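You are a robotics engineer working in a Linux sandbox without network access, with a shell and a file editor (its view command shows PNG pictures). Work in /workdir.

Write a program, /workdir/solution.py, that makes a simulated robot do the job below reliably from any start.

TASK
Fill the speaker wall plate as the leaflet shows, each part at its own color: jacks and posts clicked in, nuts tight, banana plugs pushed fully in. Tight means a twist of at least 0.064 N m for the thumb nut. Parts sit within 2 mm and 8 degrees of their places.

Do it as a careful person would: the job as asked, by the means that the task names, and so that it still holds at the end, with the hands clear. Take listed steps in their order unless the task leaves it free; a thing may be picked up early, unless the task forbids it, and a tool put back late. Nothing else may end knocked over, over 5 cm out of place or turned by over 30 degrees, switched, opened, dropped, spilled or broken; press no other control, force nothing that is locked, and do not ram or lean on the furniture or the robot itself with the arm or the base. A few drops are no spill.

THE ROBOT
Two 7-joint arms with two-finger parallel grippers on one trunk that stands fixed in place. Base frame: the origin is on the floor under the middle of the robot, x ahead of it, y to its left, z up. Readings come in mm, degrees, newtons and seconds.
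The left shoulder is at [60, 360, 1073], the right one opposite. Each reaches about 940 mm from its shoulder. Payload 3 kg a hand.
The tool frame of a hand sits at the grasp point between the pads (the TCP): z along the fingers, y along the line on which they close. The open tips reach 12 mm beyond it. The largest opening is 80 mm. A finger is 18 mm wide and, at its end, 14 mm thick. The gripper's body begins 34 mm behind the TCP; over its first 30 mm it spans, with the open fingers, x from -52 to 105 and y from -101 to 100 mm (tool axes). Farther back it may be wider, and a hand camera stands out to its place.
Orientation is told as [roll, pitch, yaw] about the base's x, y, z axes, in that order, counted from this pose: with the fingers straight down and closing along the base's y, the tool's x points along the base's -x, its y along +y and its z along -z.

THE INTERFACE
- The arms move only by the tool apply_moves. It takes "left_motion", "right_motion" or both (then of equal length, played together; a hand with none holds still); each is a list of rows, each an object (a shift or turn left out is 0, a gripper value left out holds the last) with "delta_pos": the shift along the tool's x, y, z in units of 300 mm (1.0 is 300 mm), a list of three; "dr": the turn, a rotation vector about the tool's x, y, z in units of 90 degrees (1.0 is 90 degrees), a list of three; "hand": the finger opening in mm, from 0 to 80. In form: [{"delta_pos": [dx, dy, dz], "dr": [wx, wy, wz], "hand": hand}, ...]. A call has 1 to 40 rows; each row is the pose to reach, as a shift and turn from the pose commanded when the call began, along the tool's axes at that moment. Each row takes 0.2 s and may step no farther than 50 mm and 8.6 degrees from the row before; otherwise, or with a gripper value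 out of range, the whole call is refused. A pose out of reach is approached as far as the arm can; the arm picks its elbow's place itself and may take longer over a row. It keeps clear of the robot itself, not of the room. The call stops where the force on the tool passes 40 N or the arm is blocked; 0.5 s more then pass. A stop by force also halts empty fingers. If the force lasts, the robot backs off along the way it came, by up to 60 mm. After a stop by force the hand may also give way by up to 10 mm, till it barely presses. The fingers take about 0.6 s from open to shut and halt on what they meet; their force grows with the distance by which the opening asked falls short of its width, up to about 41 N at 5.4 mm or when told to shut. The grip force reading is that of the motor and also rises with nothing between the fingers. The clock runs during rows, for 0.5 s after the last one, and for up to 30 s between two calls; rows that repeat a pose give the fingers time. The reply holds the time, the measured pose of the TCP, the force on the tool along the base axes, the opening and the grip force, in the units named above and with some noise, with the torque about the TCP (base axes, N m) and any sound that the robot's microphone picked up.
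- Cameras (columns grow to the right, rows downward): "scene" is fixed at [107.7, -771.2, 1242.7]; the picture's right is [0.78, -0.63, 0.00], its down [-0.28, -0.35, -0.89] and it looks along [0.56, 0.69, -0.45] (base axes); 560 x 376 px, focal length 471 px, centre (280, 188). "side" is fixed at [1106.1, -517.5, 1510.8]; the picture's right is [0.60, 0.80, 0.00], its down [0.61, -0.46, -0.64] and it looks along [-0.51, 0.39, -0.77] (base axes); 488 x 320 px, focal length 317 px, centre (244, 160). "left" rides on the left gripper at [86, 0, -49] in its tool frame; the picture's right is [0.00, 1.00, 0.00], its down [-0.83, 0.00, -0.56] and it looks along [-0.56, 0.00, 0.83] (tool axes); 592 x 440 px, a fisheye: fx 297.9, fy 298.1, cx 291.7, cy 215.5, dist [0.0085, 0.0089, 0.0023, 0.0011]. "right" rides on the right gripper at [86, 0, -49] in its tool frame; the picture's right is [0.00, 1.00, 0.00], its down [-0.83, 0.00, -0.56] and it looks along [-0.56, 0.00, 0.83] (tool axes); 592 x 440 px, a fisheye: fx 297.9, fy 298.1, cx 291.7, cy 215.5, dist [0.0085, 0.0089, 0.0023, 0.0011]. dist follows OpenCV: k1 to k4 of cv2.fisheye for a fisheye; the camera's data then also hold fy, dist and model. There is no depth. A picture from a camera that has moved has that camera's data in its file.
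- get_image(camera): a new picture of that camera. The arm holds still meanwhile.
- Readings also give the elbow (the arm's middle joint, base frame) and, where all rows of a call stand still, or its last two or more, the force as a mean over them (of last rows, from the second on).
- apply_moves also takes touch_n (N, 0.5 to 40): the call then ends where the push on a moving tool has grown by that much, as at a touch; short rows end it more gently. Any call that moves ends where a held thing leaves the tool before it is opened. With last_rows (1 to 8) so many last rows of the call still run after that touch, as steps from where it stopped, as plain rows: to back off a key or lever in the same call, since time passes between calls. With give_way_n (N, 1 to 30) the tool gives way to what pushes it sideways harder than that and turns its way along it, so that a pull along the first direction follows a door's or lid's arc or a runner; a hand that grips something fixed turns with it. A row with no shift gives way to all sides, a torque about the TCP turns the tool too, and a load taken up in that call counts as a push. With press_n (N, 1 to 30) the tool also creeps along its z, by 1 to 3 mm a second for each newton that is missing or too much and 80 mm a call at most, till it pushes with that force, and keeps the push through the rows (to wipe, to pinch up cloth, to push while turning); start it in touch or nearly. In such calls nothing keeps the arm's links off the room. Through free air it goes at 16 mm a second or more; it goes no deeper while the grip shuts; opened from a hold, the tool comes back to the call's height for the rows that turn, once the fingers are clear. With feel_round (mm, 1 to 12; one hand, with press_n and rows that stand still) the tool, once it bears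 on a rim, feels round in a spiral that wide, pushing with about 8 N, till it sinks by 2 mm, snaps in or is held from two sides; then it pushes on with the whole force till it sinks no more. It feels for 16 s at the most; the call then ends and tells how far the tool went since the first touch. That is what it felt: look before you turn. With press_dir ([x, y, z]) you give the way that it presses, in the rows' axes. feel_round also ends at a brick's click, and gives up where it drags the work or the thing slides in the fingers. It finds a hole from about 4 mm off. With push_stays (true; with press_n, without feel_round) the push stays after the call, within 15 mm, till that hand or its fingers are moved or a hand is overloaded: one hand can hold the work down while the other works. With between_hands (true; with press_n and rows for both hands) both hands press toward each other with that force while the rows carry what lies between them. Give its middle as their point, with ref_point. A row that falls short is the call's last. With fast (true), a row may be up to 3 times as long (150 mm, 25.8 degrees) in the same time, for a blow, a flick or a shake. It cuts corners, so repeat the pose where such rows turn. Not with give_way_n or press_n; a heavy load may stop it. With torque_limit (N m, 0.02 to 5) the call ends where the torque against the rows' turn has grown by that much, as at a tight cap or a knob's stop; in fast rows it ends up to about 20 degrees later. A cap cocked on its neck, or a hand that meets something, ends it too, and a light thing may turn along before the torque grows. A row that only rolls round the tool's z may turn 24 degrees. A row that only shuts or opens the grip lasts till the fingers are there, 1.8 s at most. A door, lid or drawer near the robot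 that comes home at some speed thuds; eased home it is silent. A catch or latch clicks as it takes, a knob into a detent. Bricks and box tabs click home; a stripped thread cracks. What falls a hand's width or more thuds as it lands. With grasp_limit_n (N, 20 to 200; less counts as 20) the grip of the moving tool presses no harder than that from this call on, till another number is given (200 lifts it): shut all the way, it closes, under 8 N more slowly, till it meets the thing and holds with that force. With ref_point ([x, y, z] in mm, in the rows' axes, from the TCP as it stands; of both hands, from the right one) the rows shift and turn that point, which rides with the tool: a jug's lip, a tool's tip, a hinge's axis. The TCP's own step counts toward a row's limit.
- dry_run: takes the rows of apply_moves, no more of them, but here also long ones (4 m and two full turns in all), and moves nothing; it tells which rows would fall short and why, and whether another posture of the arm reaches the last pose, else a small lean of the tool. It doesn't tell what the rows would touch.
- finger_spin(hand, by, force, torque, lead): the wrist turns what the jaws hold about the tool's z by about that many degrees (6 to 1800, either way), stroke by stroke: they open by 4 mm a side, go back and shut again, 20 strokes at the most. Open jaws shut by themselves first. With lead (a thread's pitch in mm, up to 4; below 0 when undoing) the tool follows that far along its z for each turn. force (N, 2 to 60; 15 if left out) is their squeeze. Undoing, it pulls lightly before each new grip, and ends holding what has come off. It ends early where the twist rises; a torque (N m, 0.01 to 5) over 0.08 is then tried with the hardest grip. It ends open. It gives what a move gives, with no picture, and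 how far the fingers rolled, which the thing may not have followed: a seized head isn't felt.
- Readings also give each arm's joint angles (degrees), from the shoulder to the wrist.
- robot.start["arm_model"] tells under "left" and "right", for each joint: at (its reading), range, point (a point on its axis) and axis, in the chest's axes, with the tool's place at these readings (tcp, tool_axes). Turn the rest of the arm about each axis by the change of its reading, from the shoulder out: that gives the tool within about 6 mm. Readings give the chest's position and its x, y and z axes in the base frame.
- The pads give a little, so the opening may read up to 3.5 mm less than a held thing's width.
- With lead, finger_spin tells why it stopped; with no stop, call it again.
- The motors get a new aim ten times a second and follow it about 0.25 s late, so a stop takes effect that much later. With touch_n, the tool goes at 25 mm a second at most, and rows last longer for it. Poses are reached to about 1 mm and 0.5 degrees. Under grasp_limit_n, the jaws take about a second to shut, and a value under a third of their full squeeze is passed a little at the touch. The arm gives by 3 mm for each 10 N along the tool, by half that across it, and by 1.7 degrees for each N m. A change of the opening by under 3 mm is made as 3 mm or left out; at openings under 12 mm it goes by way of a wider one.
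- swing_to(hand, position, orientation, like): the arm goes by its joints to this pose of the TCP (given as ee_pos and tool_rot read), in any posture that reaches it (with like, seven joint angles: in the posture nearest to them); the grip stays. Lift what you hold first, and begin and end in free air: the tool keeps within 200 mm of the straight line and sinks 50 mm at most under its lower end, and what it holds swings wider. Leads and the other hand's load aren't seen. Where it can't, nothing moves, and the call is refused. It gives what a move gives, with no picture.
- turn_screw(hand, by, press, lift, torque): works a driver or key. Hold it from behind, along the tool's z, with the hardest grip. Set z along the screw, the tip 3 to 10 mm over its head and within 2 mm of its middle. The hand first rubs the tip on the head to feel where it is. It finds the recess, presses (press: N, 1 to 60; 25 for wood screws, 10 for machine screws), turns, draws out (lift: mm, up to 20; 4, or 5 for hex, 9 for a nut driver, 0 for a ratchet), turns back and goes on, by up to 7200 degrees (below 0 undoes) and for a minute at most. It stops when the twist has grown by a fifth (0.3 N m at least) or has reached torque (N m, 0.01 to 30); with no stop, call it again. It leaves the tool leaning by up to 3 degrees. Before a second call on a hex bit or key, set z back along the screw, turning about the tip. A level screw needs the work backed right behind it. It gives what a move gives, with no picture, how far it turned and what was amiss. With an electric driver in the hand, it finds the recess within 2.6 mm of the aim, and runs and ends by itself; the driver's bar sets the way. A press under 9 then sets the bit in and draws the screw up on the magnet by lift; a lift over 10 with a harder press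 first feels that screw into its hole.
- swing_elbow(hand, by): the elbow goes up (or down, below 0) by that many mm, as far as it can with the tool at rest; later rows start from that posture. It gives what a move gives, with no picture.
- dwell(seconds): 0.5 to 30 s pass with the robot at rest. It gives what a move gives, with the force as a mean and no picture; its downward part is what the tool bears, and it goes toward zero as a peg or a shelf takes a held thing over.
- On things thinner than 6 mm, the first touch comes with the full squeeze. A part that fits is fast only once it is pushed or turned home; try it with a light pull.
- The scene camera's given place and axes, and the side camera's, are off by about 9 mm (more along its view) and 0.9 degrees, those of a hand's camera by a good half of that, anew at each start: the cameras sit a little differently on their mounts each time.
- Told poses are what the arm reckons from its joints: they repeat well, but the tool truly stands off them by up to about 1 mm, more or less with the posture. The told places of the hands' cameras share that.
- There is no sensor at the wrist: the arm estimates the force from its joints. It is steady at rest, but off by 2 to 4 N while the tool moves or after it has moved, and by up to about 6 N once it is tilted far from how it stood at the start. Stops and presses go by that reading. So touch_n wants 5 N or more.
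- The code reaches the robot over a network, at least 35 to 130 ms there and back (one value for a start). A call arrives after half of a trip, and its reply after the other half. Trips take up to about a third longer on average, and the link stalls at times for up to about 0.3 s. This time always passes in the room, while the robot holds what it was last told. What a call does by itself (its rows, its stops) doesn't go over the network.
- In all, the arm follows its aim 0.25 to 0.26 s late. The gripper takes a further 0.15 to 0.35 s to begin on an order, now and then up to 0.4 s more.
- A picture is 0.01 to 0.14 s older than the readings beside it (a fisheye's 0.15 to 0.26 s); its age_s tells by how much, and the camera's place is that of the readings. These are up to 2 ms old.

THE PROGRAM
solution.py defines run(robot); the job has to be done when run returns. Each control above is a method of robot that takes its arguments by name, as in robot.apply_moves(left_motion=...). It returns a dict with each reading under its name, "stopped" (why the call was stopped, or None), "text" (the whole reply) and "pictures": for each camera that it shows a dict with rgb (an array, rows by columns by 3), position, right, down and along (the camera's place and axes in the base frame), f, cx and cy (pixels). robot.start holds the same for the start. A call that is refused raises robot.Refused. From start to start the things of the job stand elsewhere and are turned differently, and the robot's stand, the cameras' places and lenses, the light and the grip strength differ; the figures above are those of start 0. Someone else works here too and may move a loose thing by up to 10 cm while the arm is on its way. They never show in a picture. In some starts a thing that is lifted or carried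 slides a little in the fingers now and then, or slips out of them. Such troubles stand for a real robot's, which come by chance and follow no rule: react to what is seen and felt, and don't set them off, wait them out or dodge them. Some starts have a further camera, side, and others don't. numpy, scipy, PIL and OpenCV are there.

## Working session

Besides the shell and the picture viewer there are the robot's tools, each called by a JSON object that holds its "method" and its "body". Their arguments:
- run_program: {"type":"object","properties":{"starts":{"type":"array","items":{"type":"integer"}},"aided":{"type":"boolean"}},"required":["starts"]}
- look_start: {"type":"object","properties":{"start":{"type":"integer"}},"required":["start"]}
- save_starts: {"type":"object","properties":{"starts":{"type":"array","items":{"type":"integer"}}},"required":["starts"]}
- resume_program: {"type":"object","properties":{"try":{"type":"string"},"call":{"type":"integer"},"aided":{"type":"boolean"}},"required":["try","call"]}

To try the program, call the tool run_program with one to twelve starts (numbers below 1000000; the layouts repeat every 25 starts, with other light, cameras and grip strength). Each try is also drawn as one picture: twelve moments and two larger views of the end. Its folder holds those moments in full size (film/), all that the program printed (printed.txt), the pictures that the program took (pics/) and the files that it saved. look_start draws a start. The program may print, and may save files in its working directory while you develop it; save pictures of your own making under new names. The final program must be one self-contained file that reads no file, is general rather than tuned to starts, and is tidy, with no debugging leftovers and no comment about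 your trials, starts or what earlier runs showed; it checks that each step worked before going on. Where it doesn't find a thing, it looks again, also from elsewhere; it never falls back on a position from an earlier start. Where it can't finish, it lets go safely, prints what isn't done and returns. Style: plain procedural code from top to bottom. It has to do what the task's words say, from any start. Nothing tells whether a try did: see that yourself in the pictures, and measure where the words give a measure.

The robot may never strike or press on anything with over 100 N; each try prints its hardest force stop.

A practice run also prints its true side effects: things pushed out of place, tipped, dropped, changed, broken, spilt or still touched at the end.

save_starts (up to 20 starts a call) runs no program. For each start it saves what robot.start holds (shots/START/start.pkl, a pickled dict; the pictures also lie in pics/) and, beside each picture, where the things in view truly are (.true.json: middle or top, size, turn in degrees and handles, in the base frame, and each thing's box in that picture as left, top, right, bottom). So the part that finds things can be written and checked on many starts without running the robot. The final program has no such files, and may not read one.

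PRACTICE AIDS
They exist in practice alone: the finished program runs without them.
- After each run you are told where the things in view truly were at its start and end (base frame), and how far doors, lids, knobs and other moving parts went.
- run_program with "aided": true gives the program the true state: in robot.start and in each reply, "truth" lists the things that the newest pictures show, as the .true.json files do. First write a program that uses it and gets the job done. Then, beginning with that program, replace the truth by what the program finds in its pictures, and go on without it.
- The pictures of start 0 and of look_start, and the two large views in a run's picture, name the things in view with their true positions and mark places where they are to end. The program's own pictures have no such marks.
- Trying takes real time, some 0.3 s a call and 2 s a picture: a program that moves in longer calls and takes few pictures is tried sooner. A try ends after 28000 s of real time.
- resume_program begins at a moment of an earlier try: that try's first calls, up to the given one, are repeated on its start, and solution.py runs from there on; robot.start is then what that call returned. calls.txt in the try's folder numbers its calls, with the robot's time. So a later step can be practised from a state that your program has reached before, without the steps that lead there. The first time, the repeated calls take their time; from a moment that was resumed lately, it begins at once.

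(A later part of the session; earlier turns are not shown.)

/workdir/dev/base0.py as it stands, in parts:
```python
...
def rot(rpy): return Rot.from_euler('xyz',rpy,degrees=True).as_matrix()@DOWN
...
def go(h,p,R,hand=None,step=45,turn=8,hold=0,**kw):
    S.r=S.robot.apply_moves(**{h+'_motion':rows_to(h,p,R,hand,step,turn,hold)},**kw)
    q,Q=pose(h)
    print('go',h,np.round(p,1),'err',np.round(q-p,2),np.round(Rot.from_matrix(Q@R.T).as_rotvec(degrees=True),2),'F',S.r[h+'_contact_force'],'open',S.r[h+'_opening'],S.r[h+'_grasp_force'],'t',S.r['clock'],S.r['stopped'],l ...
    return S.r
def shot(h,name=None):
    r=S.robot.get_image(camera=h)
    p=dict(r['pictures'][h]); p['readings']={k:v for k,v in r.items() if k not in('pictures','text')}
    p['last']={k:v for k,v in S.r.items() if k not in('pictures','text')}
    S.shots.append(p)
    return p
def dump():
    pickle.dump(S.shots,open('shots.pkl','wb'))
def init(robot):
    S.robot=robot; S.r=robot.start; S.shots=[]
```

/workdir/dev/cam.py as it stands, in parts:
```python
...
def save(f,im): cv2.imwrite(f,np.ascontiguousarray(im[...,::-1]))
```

View /workdir/v/a.png

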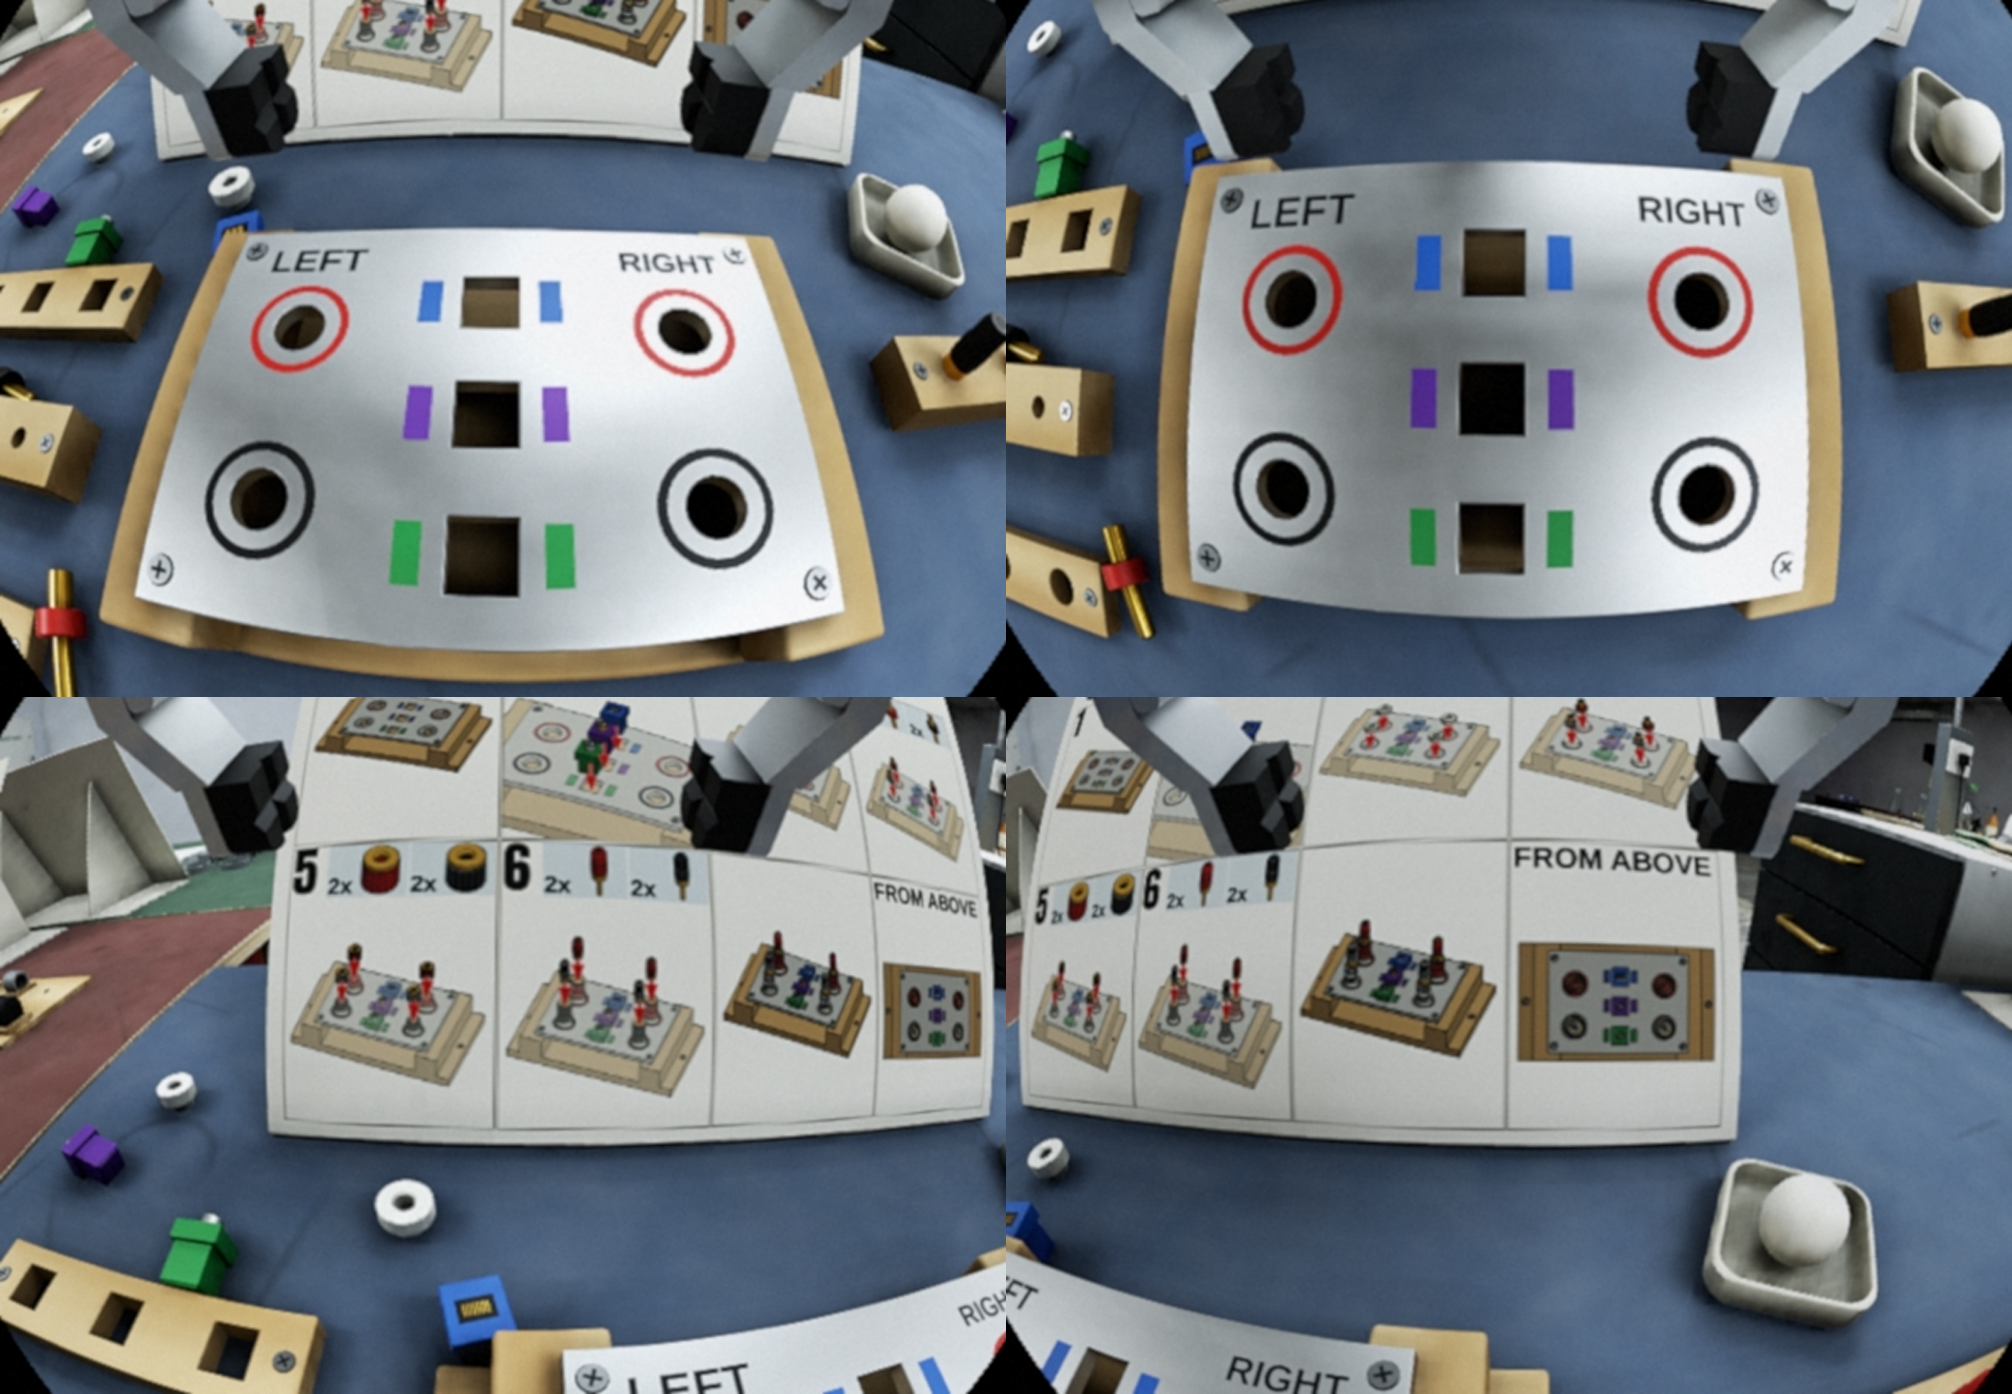

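View /workdir/v/b.png

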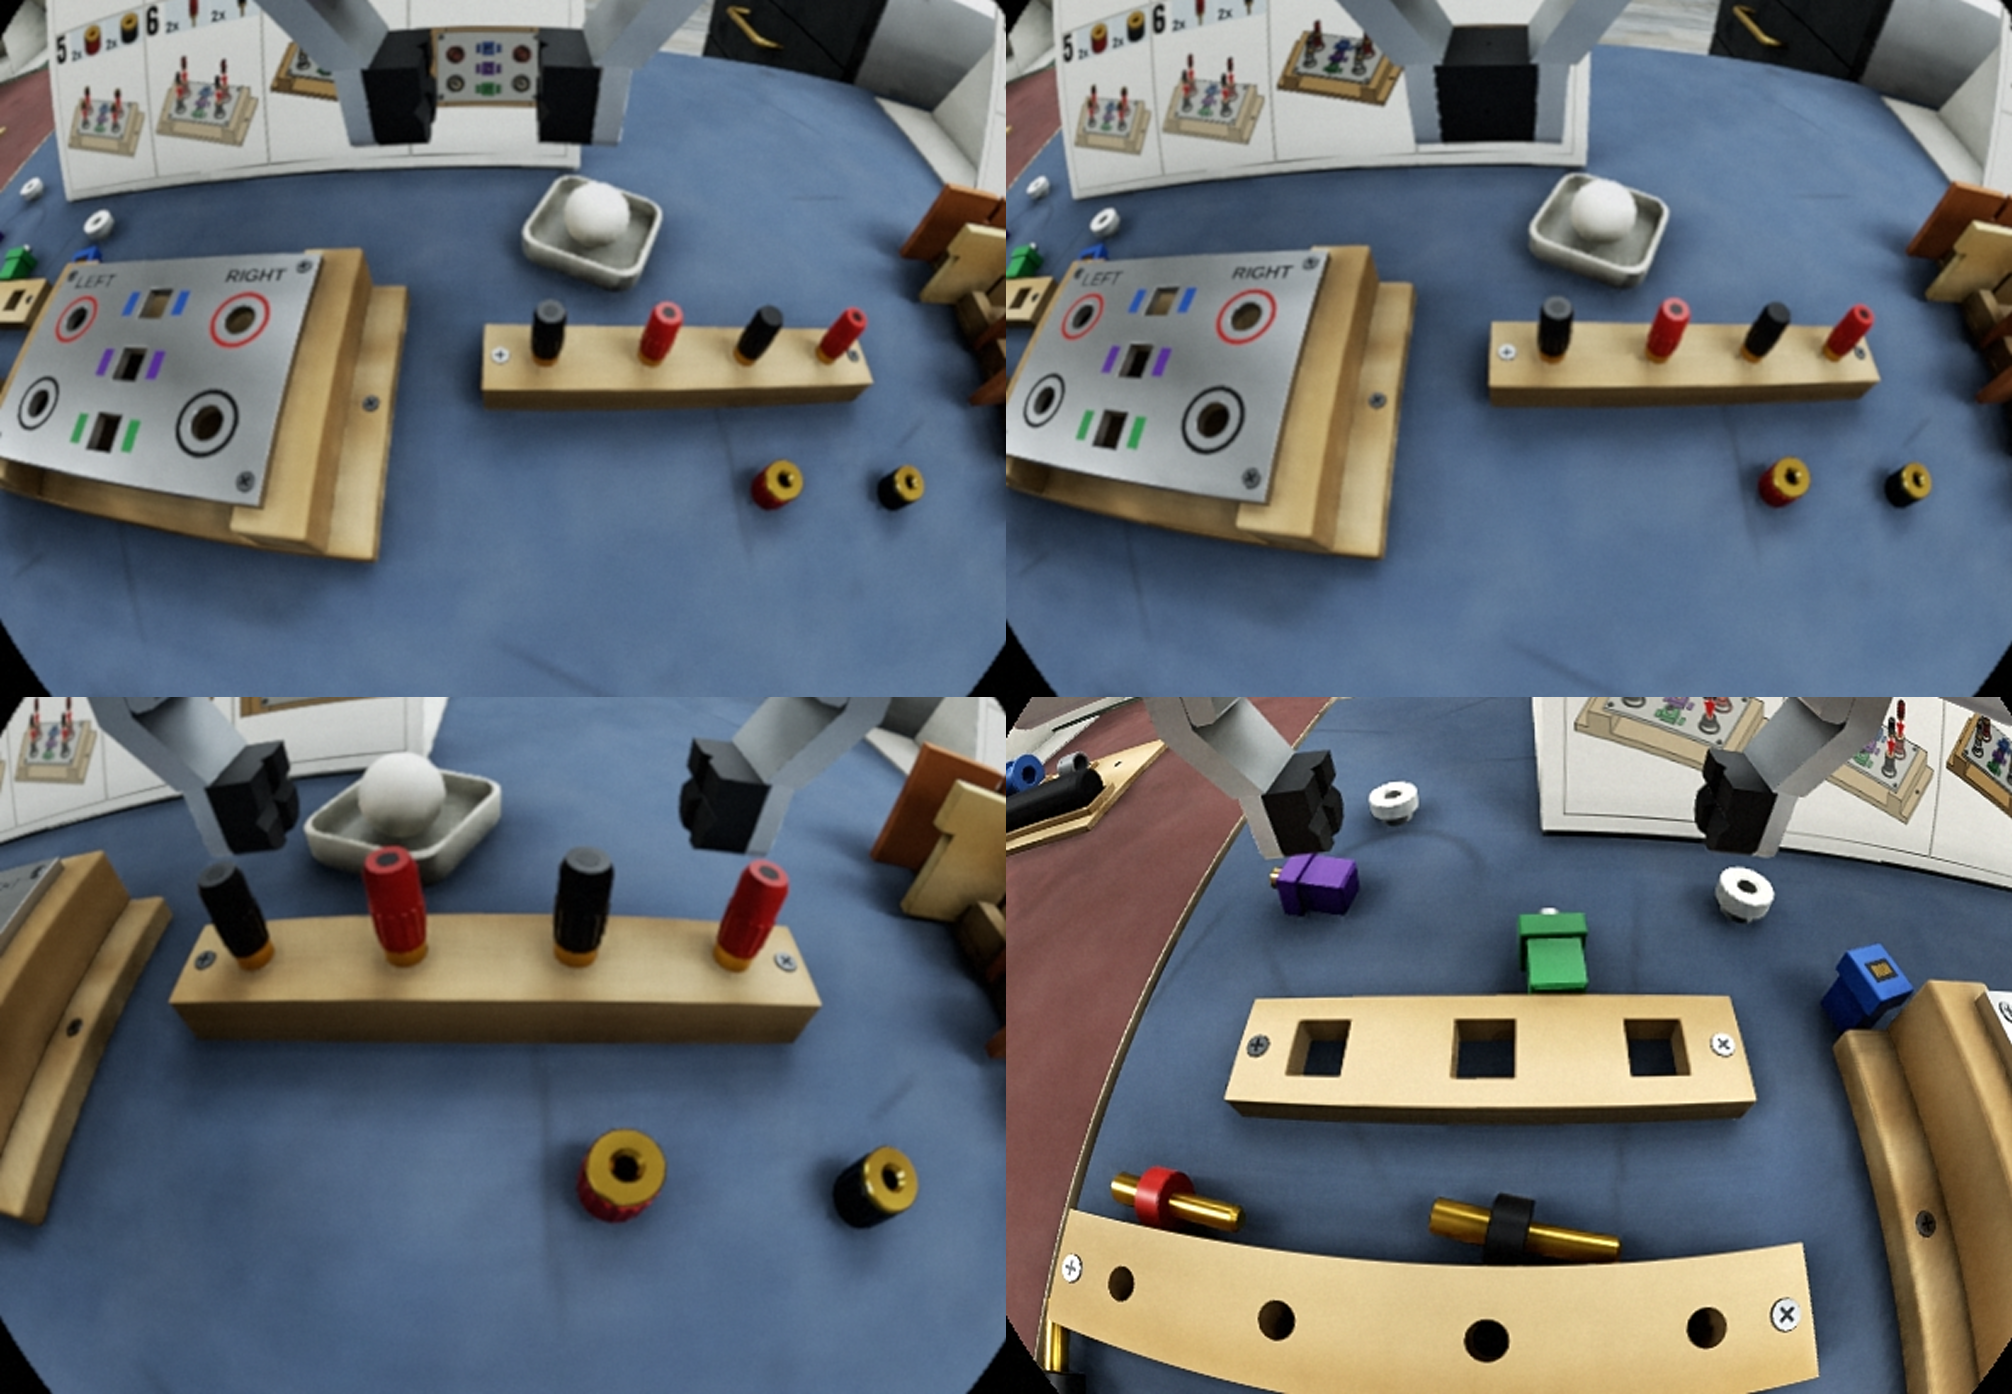

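```bash
cd /workdir; python3 - <<'EOF'
import sys; sys.path.insert(0,'dev')
from cam import *
sh=pickle.load(open('runs/004_start8/shots.pkl','rb'))
def crop(s,l,t,r,b,f,g=1):
    im=np.rot90(s['rgb'],2)[t:b,l:r]
    im=(255*(im/255.)**g).astype(np.uint8)
    return cv2.resize(im,None,fx=f,fy=f,interpolation=cv2.INTER_CUBIC)
a=np.hstack([crop(sh[2],90,30,210,150,5,.5),crop(sh[2],380,30,500,150,5,.5),crop(sh[6],180,30,390,150,5,.5)[:,:700]])
b=np.hstack([crop(sh[10],170,80,400,310,4),crop(sh[11],100,100,345,330,4)])
save('v/a.png',np.vstack([a,b]))
ims=[cv2.resize(np.rot90(s['rgb'],2)[30:440],None,fx=1.6,fy=1.6,interpolation=cv2.INTER_CUBIC) for s in sh]
save('v/b.png',np.vstack([np.hstack(ims[12:14])]))
EOF
```

```text
(no output)
```

View /workdir/v/a.png

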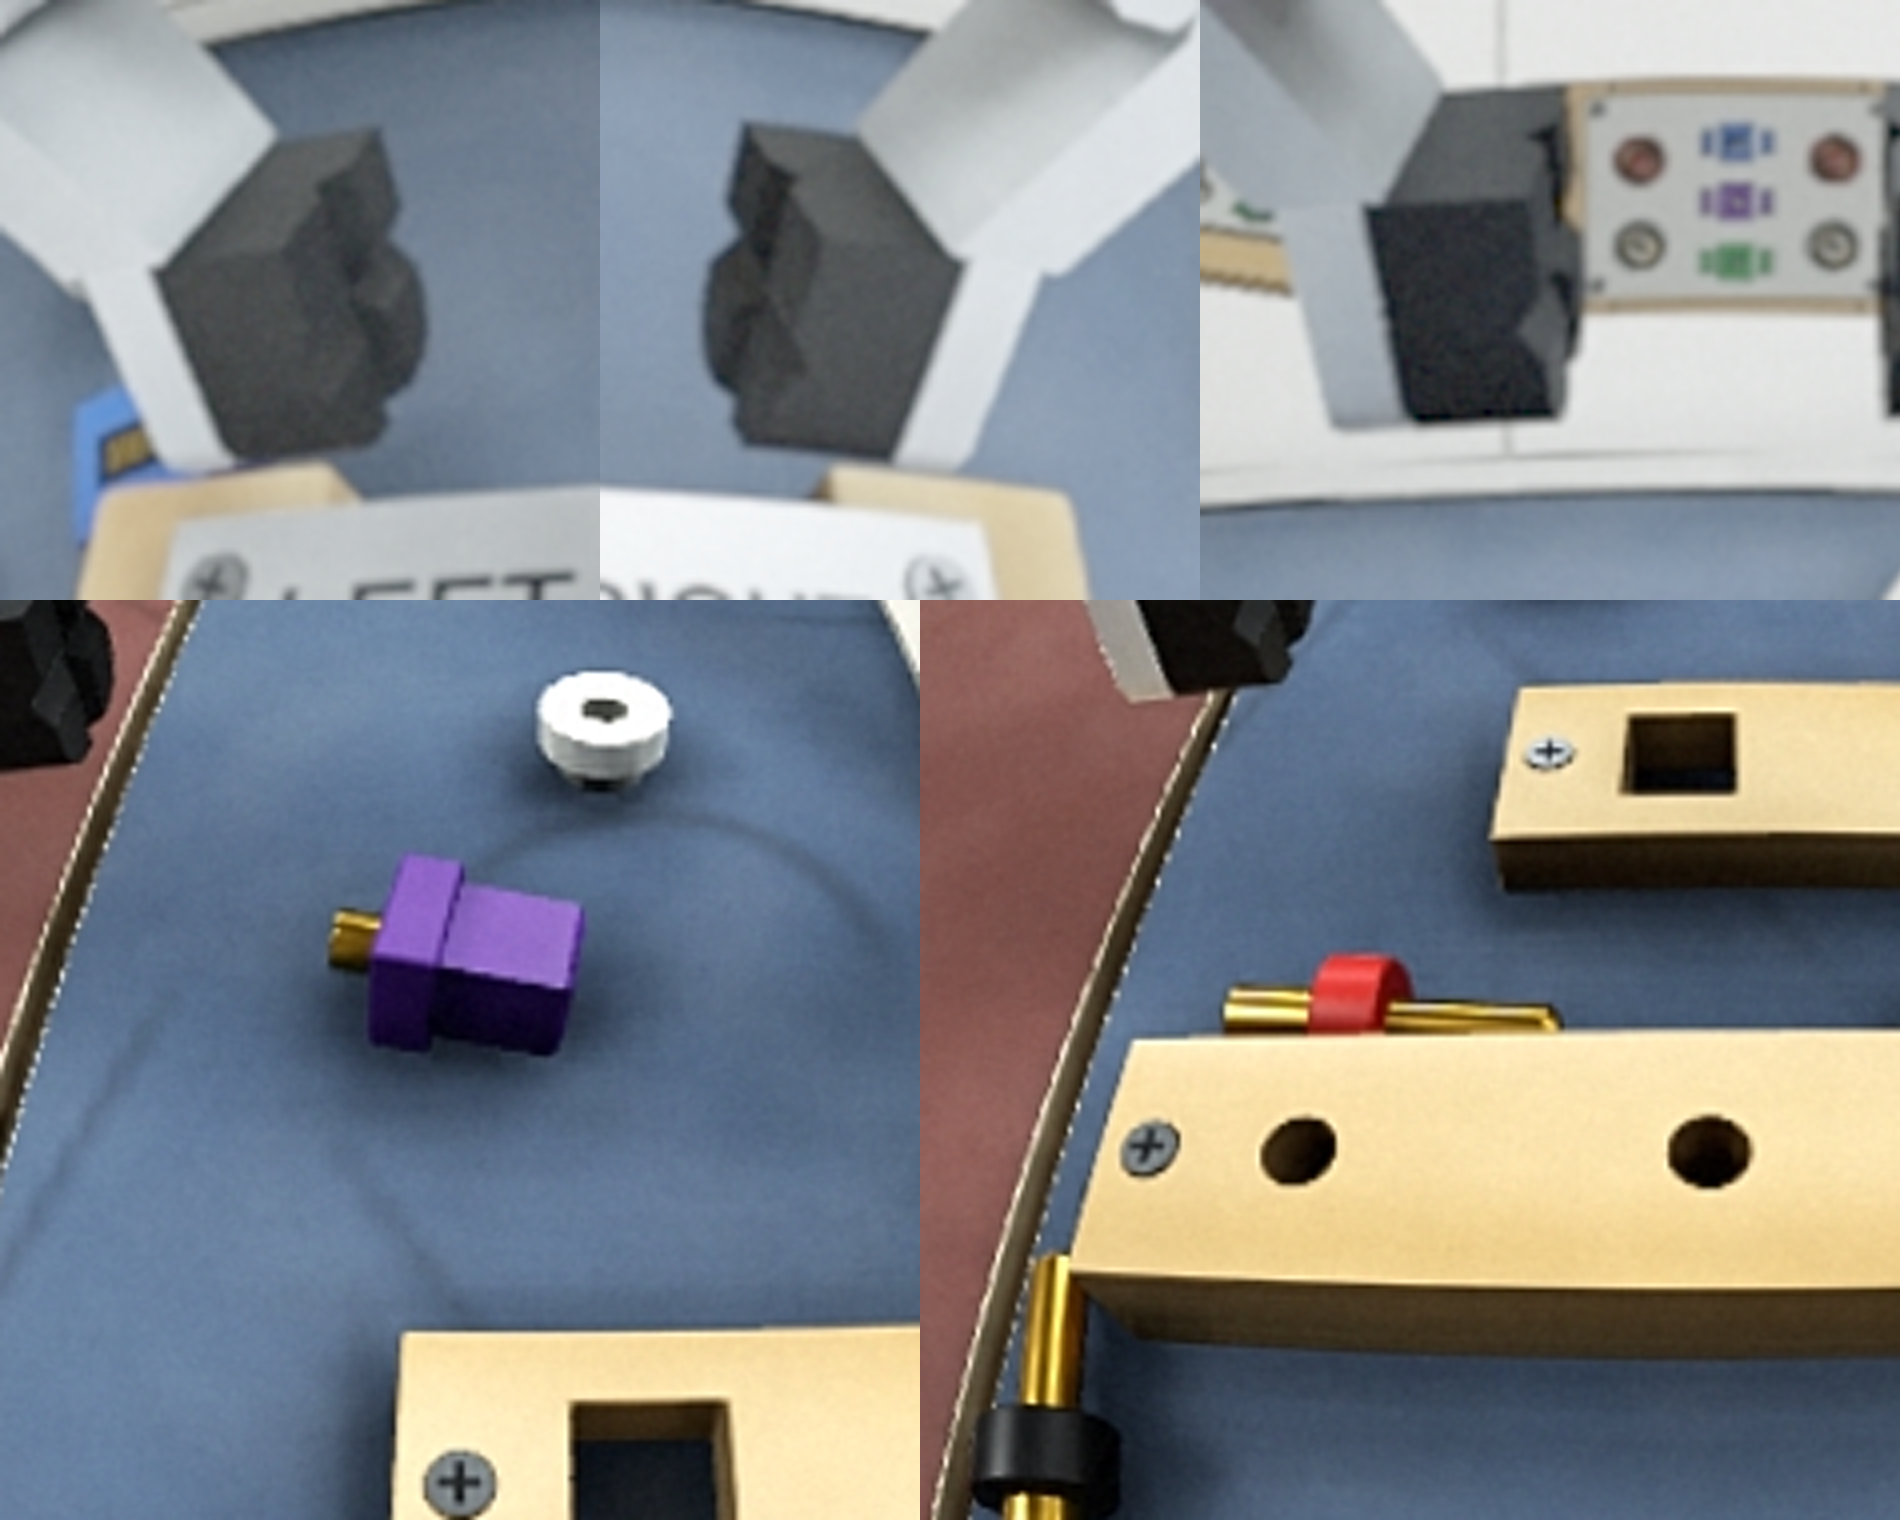

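View /workdir/v/b.png

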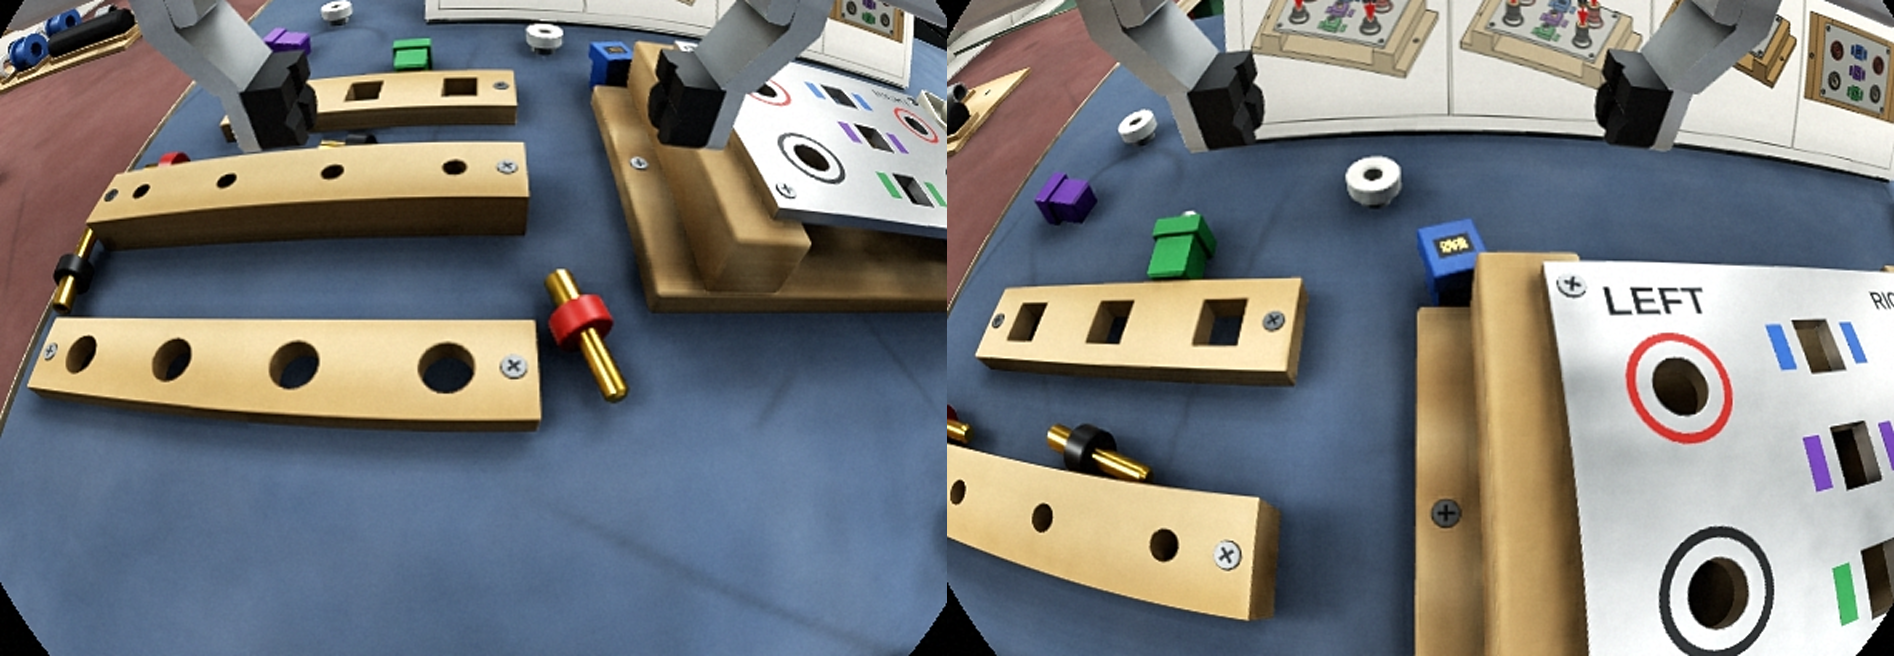

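```bash
cd /workdir; cat > dev/e2.py <<'EOF'
def run(robot):
    init(robot)
    t0=time.time()
    go('left',[420,380,1070],rot([0,0,0]))
    C=np.array([490,-90,785.])
    def view(h,tgt,rpy,d):
        R=rot(rpy)
        cam=np.array([86,0,-49.]); al=np.array([-.56,0,.83])
        p=tgt-R@(cam+al*d)
        go(h,p,R,hold=2); shot(h)
    for rpy,d in (([0,0,0],150),([0,0,0],260),([0,25,0],150),([20,10,0],170),([-20,10,0],170),([0,10,-45],160),([0,10,-90],170),([0,10,-150],170),([0,10,-60],240),([0,10,45],170),([0,10,90],170)):
        view('right',C,rpy,d)
    view('right',C,[0,0,0],200)
    # leaflet
    for tgt in ([800,-10,950],[770,-70,900],[770,-160,900],[770,-250,900],[700,-250,800],[700,-160,800]):
        view('right',np.array(tgt,float),[0,-25,0],165)
    go('right',[420,-400,1000],rot([0,0,0]),hold=2)
    for rpy,d in (([0,0,0],150),([0,25,0],150),([20,10,0],170),([0,10,-45],160),([0,10,-90],170),([0,10,45],170)):
        view('left',C,rpy,d)
    K=np.array([470,150,750.])
    for rpy,d in (([0,0,0],200),([0,25,0],200),([0,10,-90],200),([0,10,90],200),([0,25,0],280)):
        view('left',K,rpy,d)
    go('left',[420,300,950],rot([0,0,0]),hold=2)
    go('right',[420,-120,1000],rot([0,0,0]),hand=20,hold=2)
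    R=Rot.from_euler('x',-55,degrees=True).as_matrix()@rot([0,0,-90])
    go('left',[420,100,1000],R,hold=2);shot('left')
    go('right',[420,-120,1000],rot([0,0,-45]),hold=2);shot('left')
    go('right',[420,-120,1000],rot([0,0,-90]),hold=2);shot('left')
    print('real',time.time()-t0)
    dump()
EOF
cat dev/base0.py dev/e2.py > solution.py
```

```text
(no output)
```

{"method": "run_program", "body": {"starts": [8]}}

```text
start 8: the program ran to its end; ended at 96 s after 68 calls; force stops 0; side effects: none; picture: runs/005_start8/film.png
truly, at the start (base frame, mm): insulating bushing middle [619.0, 43.0, 747.0], turned -65.0 degrees; banana plug middle [510.0, -363.0, 767.0], turned -90.0 degrees; insulating bushing middle [683.0, 187.0, 747.0], turned -53.0 degrees; banana plug middle [510.0, -271.0, 767.0], turned -90.0 degrees; insulating bushing middle [327.0, -96.0, 747.0], turned -29.0 degrees; banana plug middle [510.0, -409.0, 767.0], turned -90.0 degrees; insulating bushing middle [288.0, -39.0, 747.0], turned -102.0 degrees; banana plug middle [510.0, -317.0, 767.0], turned -90.0 degrees; binding post middle [500.0, 129.0, 749.0], turned -106.0 degrees; thumb nut middle [317.0, -312.0, 748.0], turned 98.0 degrees; binding post middle [443.0, 260.0, 749.0], turned 10.0 degrees; thumb nut middle [442.0, -442.0, 748.0], turned -67.0 degrees; binding post middle [411.0, 49.0, 749.0], turned -161.0 degrees; thumb nut middle [324.0, -148.0, 748.0], turned -85.0 degrees; binding post middle [501.0, 225.0, 749.0], turned -94.0 degrees; thumb nut middle [451.0, -371.0, 748.0], turned -78.0 degrees
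truly, at the end (base frame, mm): insulating bushing middle [619.0, 43.0, 747.0], turned -65.0 degrees; banana plug middle [510.0, -363.0, 767.0], turned -90.0 degrees; insulating bushing middle [683.0, 187.0, 747.0], turned -53.0 degrees; banana plug middle [510.0, -271.0, 767.0], turned -90.0 degrees; insulating bushing middle [327.0, -96.0, 747.0], turned -29.0 degrees; banana plug middle [510.0, -409.0, 767.0], turned -90.0 degrees; insulating bushing middle [288.0, -39.0, 747.0], turned -102.0 degrees; banana plug middle [510.0, -317.0, 767.0], turned -90.0 degrees; binding post middle [500.0, 129.0, 749.0], turned -106.0 degrees; thumb nut middle [317.0, -312.0, 748.0], turned 98.0 degrees; binding post middle [443.0, 260.0, 749.0], turned 10.0 degrees; thumb nut middle [442.0, -442.0, 748.0], turned -67.0 degrees; binding post middle [411.0, 49.0, 749.0], turned -161.0 degrees; thumb nut middle [324.0, -148.0, 748.0], turned -85.0 degrees; binding post middle [501.0, 225.0, 749.0], turned -94.0 degrees; thumb nut middle [451.0, -371.0, 748.0], turned -78.0 degrees
, 0.8, -0.5] open 80.0 0.1 t 38.5 None []
go right [ 727. -160.  977.] err [0.17 0.5  0.09] [0.09 0.3  0.04] F [-0.7, 1.8, 0.4] open 80.0 0.0 t 40.4 None []
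go right [ 727. -250.  977.] err [ 0.17 -0.1  -0.21] [-0.09 -0.2   0.16] F [-1.1, 0.7, 0.5] open 80.0 0.0 t 42.1 None []
go right [ 657. -250.  877.] err [-0.73  0.5   0.19] [ 0.18  0.2  -0.22] F [-0.1, 0.0, 0.6] open 80.0 0.1 t 43.9 None []
go right [ 657. -160.  877.] err [ 0.27  0.   -0.11] [-0.27 -0.    0.17] F [0.7, 0.4, 0.6] open 80.0 0.0 t 45.5 None []
go right [ 420 -400 1000] err [-0.6  0.1 -1.1] [0.1 0.2 0.1] F [-0.7, 1.4, 0.5] open 80.0 0.1 t 48.3 None []
go left [492.  -90.  860.5] err [-0.6 -0.1  0.7] [-0.1  0.   0. ] F [1.2, 0.4, 1.1] open 80.0 0.1 t 52.5 None []
go left [523.7 -90.  852.6] err [-1.22  0.6   0.12] [ 0.09 -0.1   0.16] F [1.4, -0.6, 0.4] open 80.0 0.1 t 54.5 None []
go left [ 496.  -121.5  871.8] err [ 0.53 -0.5   0.47] [-0.3   0.   -0.15] F [2.7, 0.0, 0.4] open 80.0 0.0 t 56.5 None []
go left [497.8 -97.8 868.2] err [ 0.42 -0.02 -0.35] [0.42 0.   0.05] F [1.5, -0.8, 0.8] open 80.0 0.0 t 58.9 None []
go left [490.  -96.9 877.3] err [-0.2   0.43 -0.2 ] [-0.4   0.39 -0.03] F [3.2, 0.3, 1.0] open 80.0 0.1 t 61.2 None []
go left [494.9 -85.1 877.3] err [-0.  -0.1  0.6] [ 0.14 -0.    0.18] F [1.4, -0.2, 1.1] open 80.0 0.1 t 65.8 None []
go left [444. 150. 867.] err [0.4 0.9 0. ] [-0.1 -0.2 -0.2] F [1.3, -0.3, 0.7] open 80.0 0.1 t 68.2 None []
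go left [495.9 150.  867. ] err [ 0.62 -0.6   0.07] [ 0.   0.  -0.1] F [2.6, -1.0, -0.1] open 80.0 0.1 t 70.2 None []
go left [470.  155.3 869.7] err [-0.3   0.31  0.46] [-0.    0.1   0.12] F [3.1, 0.5, 0.1] open 80.0 0.1 t 73.8 None []
go left [470.  144.7 869.7] err [ 0.3  -0.11 -0.14] [ 0.   -0.1   0.02] F [1.9, 1.1, 0.2] open 80.0 0.0 t 79.6 None []
go left [483.3 150.  946.1] err [ 0.36 -0.2  -0.34] [ 0.  -0.1  0.2] F [1.5, -0.5, -0.2] open 80.0 0.1 t 83.2 None []
go left [420 300 950] err [-0.2  0.1  0.4] [ 0.1  0.2 -0.3] F [2.2, -0.8, -0.8] open 80.0 0.1 t 85.2 None []
go right [ 420 -120 1000] err [ 0.6 -0.3  0.6] [-0.1  0.  -0.1] F [-0.3, 0.0, -0.6] open 19.8 0.1 t 87.6 None []
go left [ 420  100 1000] err [0.7 0.  0. ] [-0.1  -0.23  0.03] F [-0.1, -1.0, 0.2] open 80.0 0.1 t 91.3 None []
go right [ 420 -120 1000] err [0.3 0.6 0. ] [ 0.21 -0.07 -0.  ] F [-0.8, 0.9, 1.5] open 19.8 0.1 t 93.6 None []
go right [ 420 -120 1000] err [ 0.   0.2 -0.1] [-0.1  0.  -0.1] F [0.4, -0.2, 1.1] open 19.8 0.1 t 96.0 None []
real 144.37469720840454
```

```bash
cd /workdir; cat runs/005_start8/printed.txt | cut -c1-170; python3 - <<'EOF'
import sys; sys.path.insert(0,'dev')
from cam import *
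sh=pickle.load(open('runs/005_start8/shots.pkl','rb'))
ims=[cv2.resize(np.rot90(s['rgb'],2),None,fx=1.1,fy=1.1,interpolation=cv2.INTER_CUBIC) for s in sh]
print(len(sh))
save('v/a.png',np.vstack([np.hstack(ims[12:15]),np.hstack(ims[15:18]),np.hstack(ims[-3:])]))
EOF
```

```text
go left [ 420  380 1070] err [ 0.1  0.2 -0.2] [ 0.1 -0.1  0. ] F [3.2, 0.3, -0.1] open 80.0 0.0 t 2.4 None []
go right [492.  -90.  860.5] err [ 0.1  0.3 -0.4] [0.  0.  0.1] F [-0.2, 1.0, 1.4] open 80.0 0.0 t 4.8 None []
go right [430.4 -90.  951.8] err [ 0.2 -0.9  0.1] [0.  0.  0.1] F [-0.1, 1.1, -0.4] open 80.0 0.1 t 6.6 None []
go right [523.7 -90.  852.6] err [ 0.18 -0.8  -0.58] [-0.09  0.1  -0.36] F [-2.0, 1.2, 0.5] open 80.0 0.0 t 8.6 None []
go right [ 496.  -121.5  871.8] err [-0.37  0.8   0.77] [-0.   0.   0.1] F [-0.9, 1.5, 1.9] open 80.0 0.0 t 10.6 None []
go right [496.  -58.5 871.8] err [ 0.23 -0.1  -0.83] [-0.1  -0.1   0.02] F [-1.0, 0.6, 0.1] open 80.0 0.0 t 12.8 None []
go right [497.8 -97.8 868.2] err [0.22 0.18 0.85] [ 0.28 -0.14 -0.15] F [-1.0, 1.7, 1.9] open 80.0 0.1 t 15.3 None []
go right [490.  -96.9 877.3] err [-0.4  -0.47 -0.5 ] [0.1  0.2  0.33] F [-0.7, 0.1, -0.7] open 80.0 0.0 t 17.7 None []
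go right [484.  -93.5 877.3] err [1.   0.07 0.4 ] [ 0.  -0.  11.4] F [-1.7, 0.7, 2.5] open 80.0 0.0 t 20.7 None []
go right [479.2 -71.3 941.3] err [ 0.59 -0.29 -0.42] [-0.45 -0.03 -0.27] F [-0.3, -0.1, -0.7] open 80.0 0.1 t 24.1 None []
go right [494.9 -85.1 877.3] err [-0.8  0.7  0.4] [ 0.28 -0.    0.17] F [-0.2, 0.5, 1.7] open 80.0 0.0 t 28.1 None []
go right [490.  -83.1 877.3] err [ 0.4  -0.63 -0.2 ] [ 0.2  -0.1  -0.08] F [-0.1, 1.1, 1.1] open 80.0 0.0 t 30.5 None []
go right [464. -90. 902.] err [ 0.2  0.3 -0.2] [-0.1  0.2 -0.1] F [-0.2, -0.1, 0.7] open 80.0 0.2 t 34.1 None []
go right [ 757.  -10. 1027.] err [-0.33  0.3   0.99] [-0.09 -0.2  -0.04] F [0.5, 0.2, 0.5] open 80.0 0.0 t 36.9 None []
go right [727. -70. 977.] err [-0.13  0.1  -0.21] [-0.09 -0.2   0.06] F [-0.7, 0.8, -0.5] open 80.0 0.1 t 38.5 None []
go right [ 727. -160.  977.] err [0.17 0.5  0.09] [0.09 0.3  0.04] F [-0.7, 1.8, 0.4] open 80.0 0.0 t 40.4 None []
go right [ 727. -250.  977.] err [ 0.17 -0.1  -0.21] [-0.09 -0.2   0.16] F [-1.1, 0.7, 0.5] open 80.0 0.0 t 42.1 None []
go right [ 657. -250.  877.] err [-0.73  0.5   0.19] [ 0.18  0.2  -0.22] F [-0.1, 0.0, 0.6] open 80.0 0.1 t 43.9 None []
go right [ 657. -160.  877.] err [ 0.27  0.   -0.11] [-0.27 -0.    0.17] F [0.7, 0.4, 0.6] open 80.0 0.0 t 45.5 None []
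go right [ 420 -400 1000] err [-0.6  0.1 -1.1] [0.1 0.2 0.1] F [-0.7, 1.4, 0.5] open 80.0 0.1 t 48.3 None []
go left [492.  -90.  860.5] err [-0.6 -0.1  0.7] [-0.1  0.   0. ] F [1.2, 0.4, 1.1] open 80.0 0.1 t 52.5 None []
go left [523.7 -90.  852.6] err [-1.22  0.6   0.12] [ 0.09 -0.1   0.16] F [1.4, -0.6, 0.4] open 80.0 0.1 t 54.5 None []
go left [ 496.  -121.5  871.8] err [ 0.53 -0.5   0.47] [-0.3   0.   -0.15] F [2.7, 0.0, 0.4] open 80.0 0.0 t 56.5 None []
go left [497.8 -97.8 868.2] err [ 0.42 -0.02 -0.35] [0.42 0.   0.05] F [1.5, -0.8, 0.8] open 80.0 0.0 t 58.9 None []
go left [490.  -96.9 877.3] err [-0.2   0.43 -0.2 ] [-0.4   0.39 -0.03] F [3.2, 0.3, 1.0] open 80.0 0.1 t 61.2 None []
go left [494.9 -85.1 877.3] err [-0.  -0.1  0.6] [ 0.14 -0.    0.18] F [1.4, -0.2, 1.1] open 80.0 0.1 t 65.8 None []
go left [444. 150. 867.] err [0.4 0.9 0. ] [-0.1 -0.2 -0.2] F [1.3, -0.3, 0.7] open 80.0 0.1 t 68.2 None []
go left [495.9 150.  867. ] err [ 0.62 -0.6   0.07] [ 0.   0.  -0.1] F [2.6, -1.0, -0.1] open 80.0 0.1 t 70.2 None []
go left [470.  155.3 869.7] err [-0.3   0.31  0.46] [-0.    0.1   0.12] F [3.1, 0.5, 0.1] open 80.0 0.1 t 73.8 None []
go left [470.  144.7 869.7] err [ 0.3  -0.11 -0.14] [ 0.   -0.1   0.02] F [1.9, 1.1, 0.2] open 80.0 0.0 t 79.6 None []
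go left [483.3 150.  946.1] err [ 0.36 -0.2  -0.34] [ 0.  -0.1  0.2] F [1.5, -0.5, -0.2] open 80.0 0.1 t 83.2 None []
go left [420 300 950] err [-0.2  0.1  0.4] [ 0.1  0.2 -0.3] F [2.2, -0.8, -0.8] open 80.0 0.1 t 85.2 None []
go right [ 420 -120 1000] err [ 0.6 -0.3  0.6] [-0.1  0.  -0.1] F [-0.3, 0.0, -0.6] open 19.8 0.1 t 87.6 None []
go left [ 420  100 1000] err [0.7 0.  0. ] [-0.1  -0.23  0.03] F [-0.1, -1.0, 0.2] open 80.0 0.1 t 91.3 None []
go right [ 420 -120 1000] err [0.3 0.6 0. ] [ 0.21 -0.07 -0.  ] F [-0.8, 0.9, 1.5] open 19.8 0.1 t 93.6 None []
go right [ 420 -120 1000] err [ 0.   0.2 -0.1] [-0.1  0.  -0.1] F [0.4, -0.2, 1.1] open 19.8 0.1 t 96.0 None []
real 144.37469720840454
32
```

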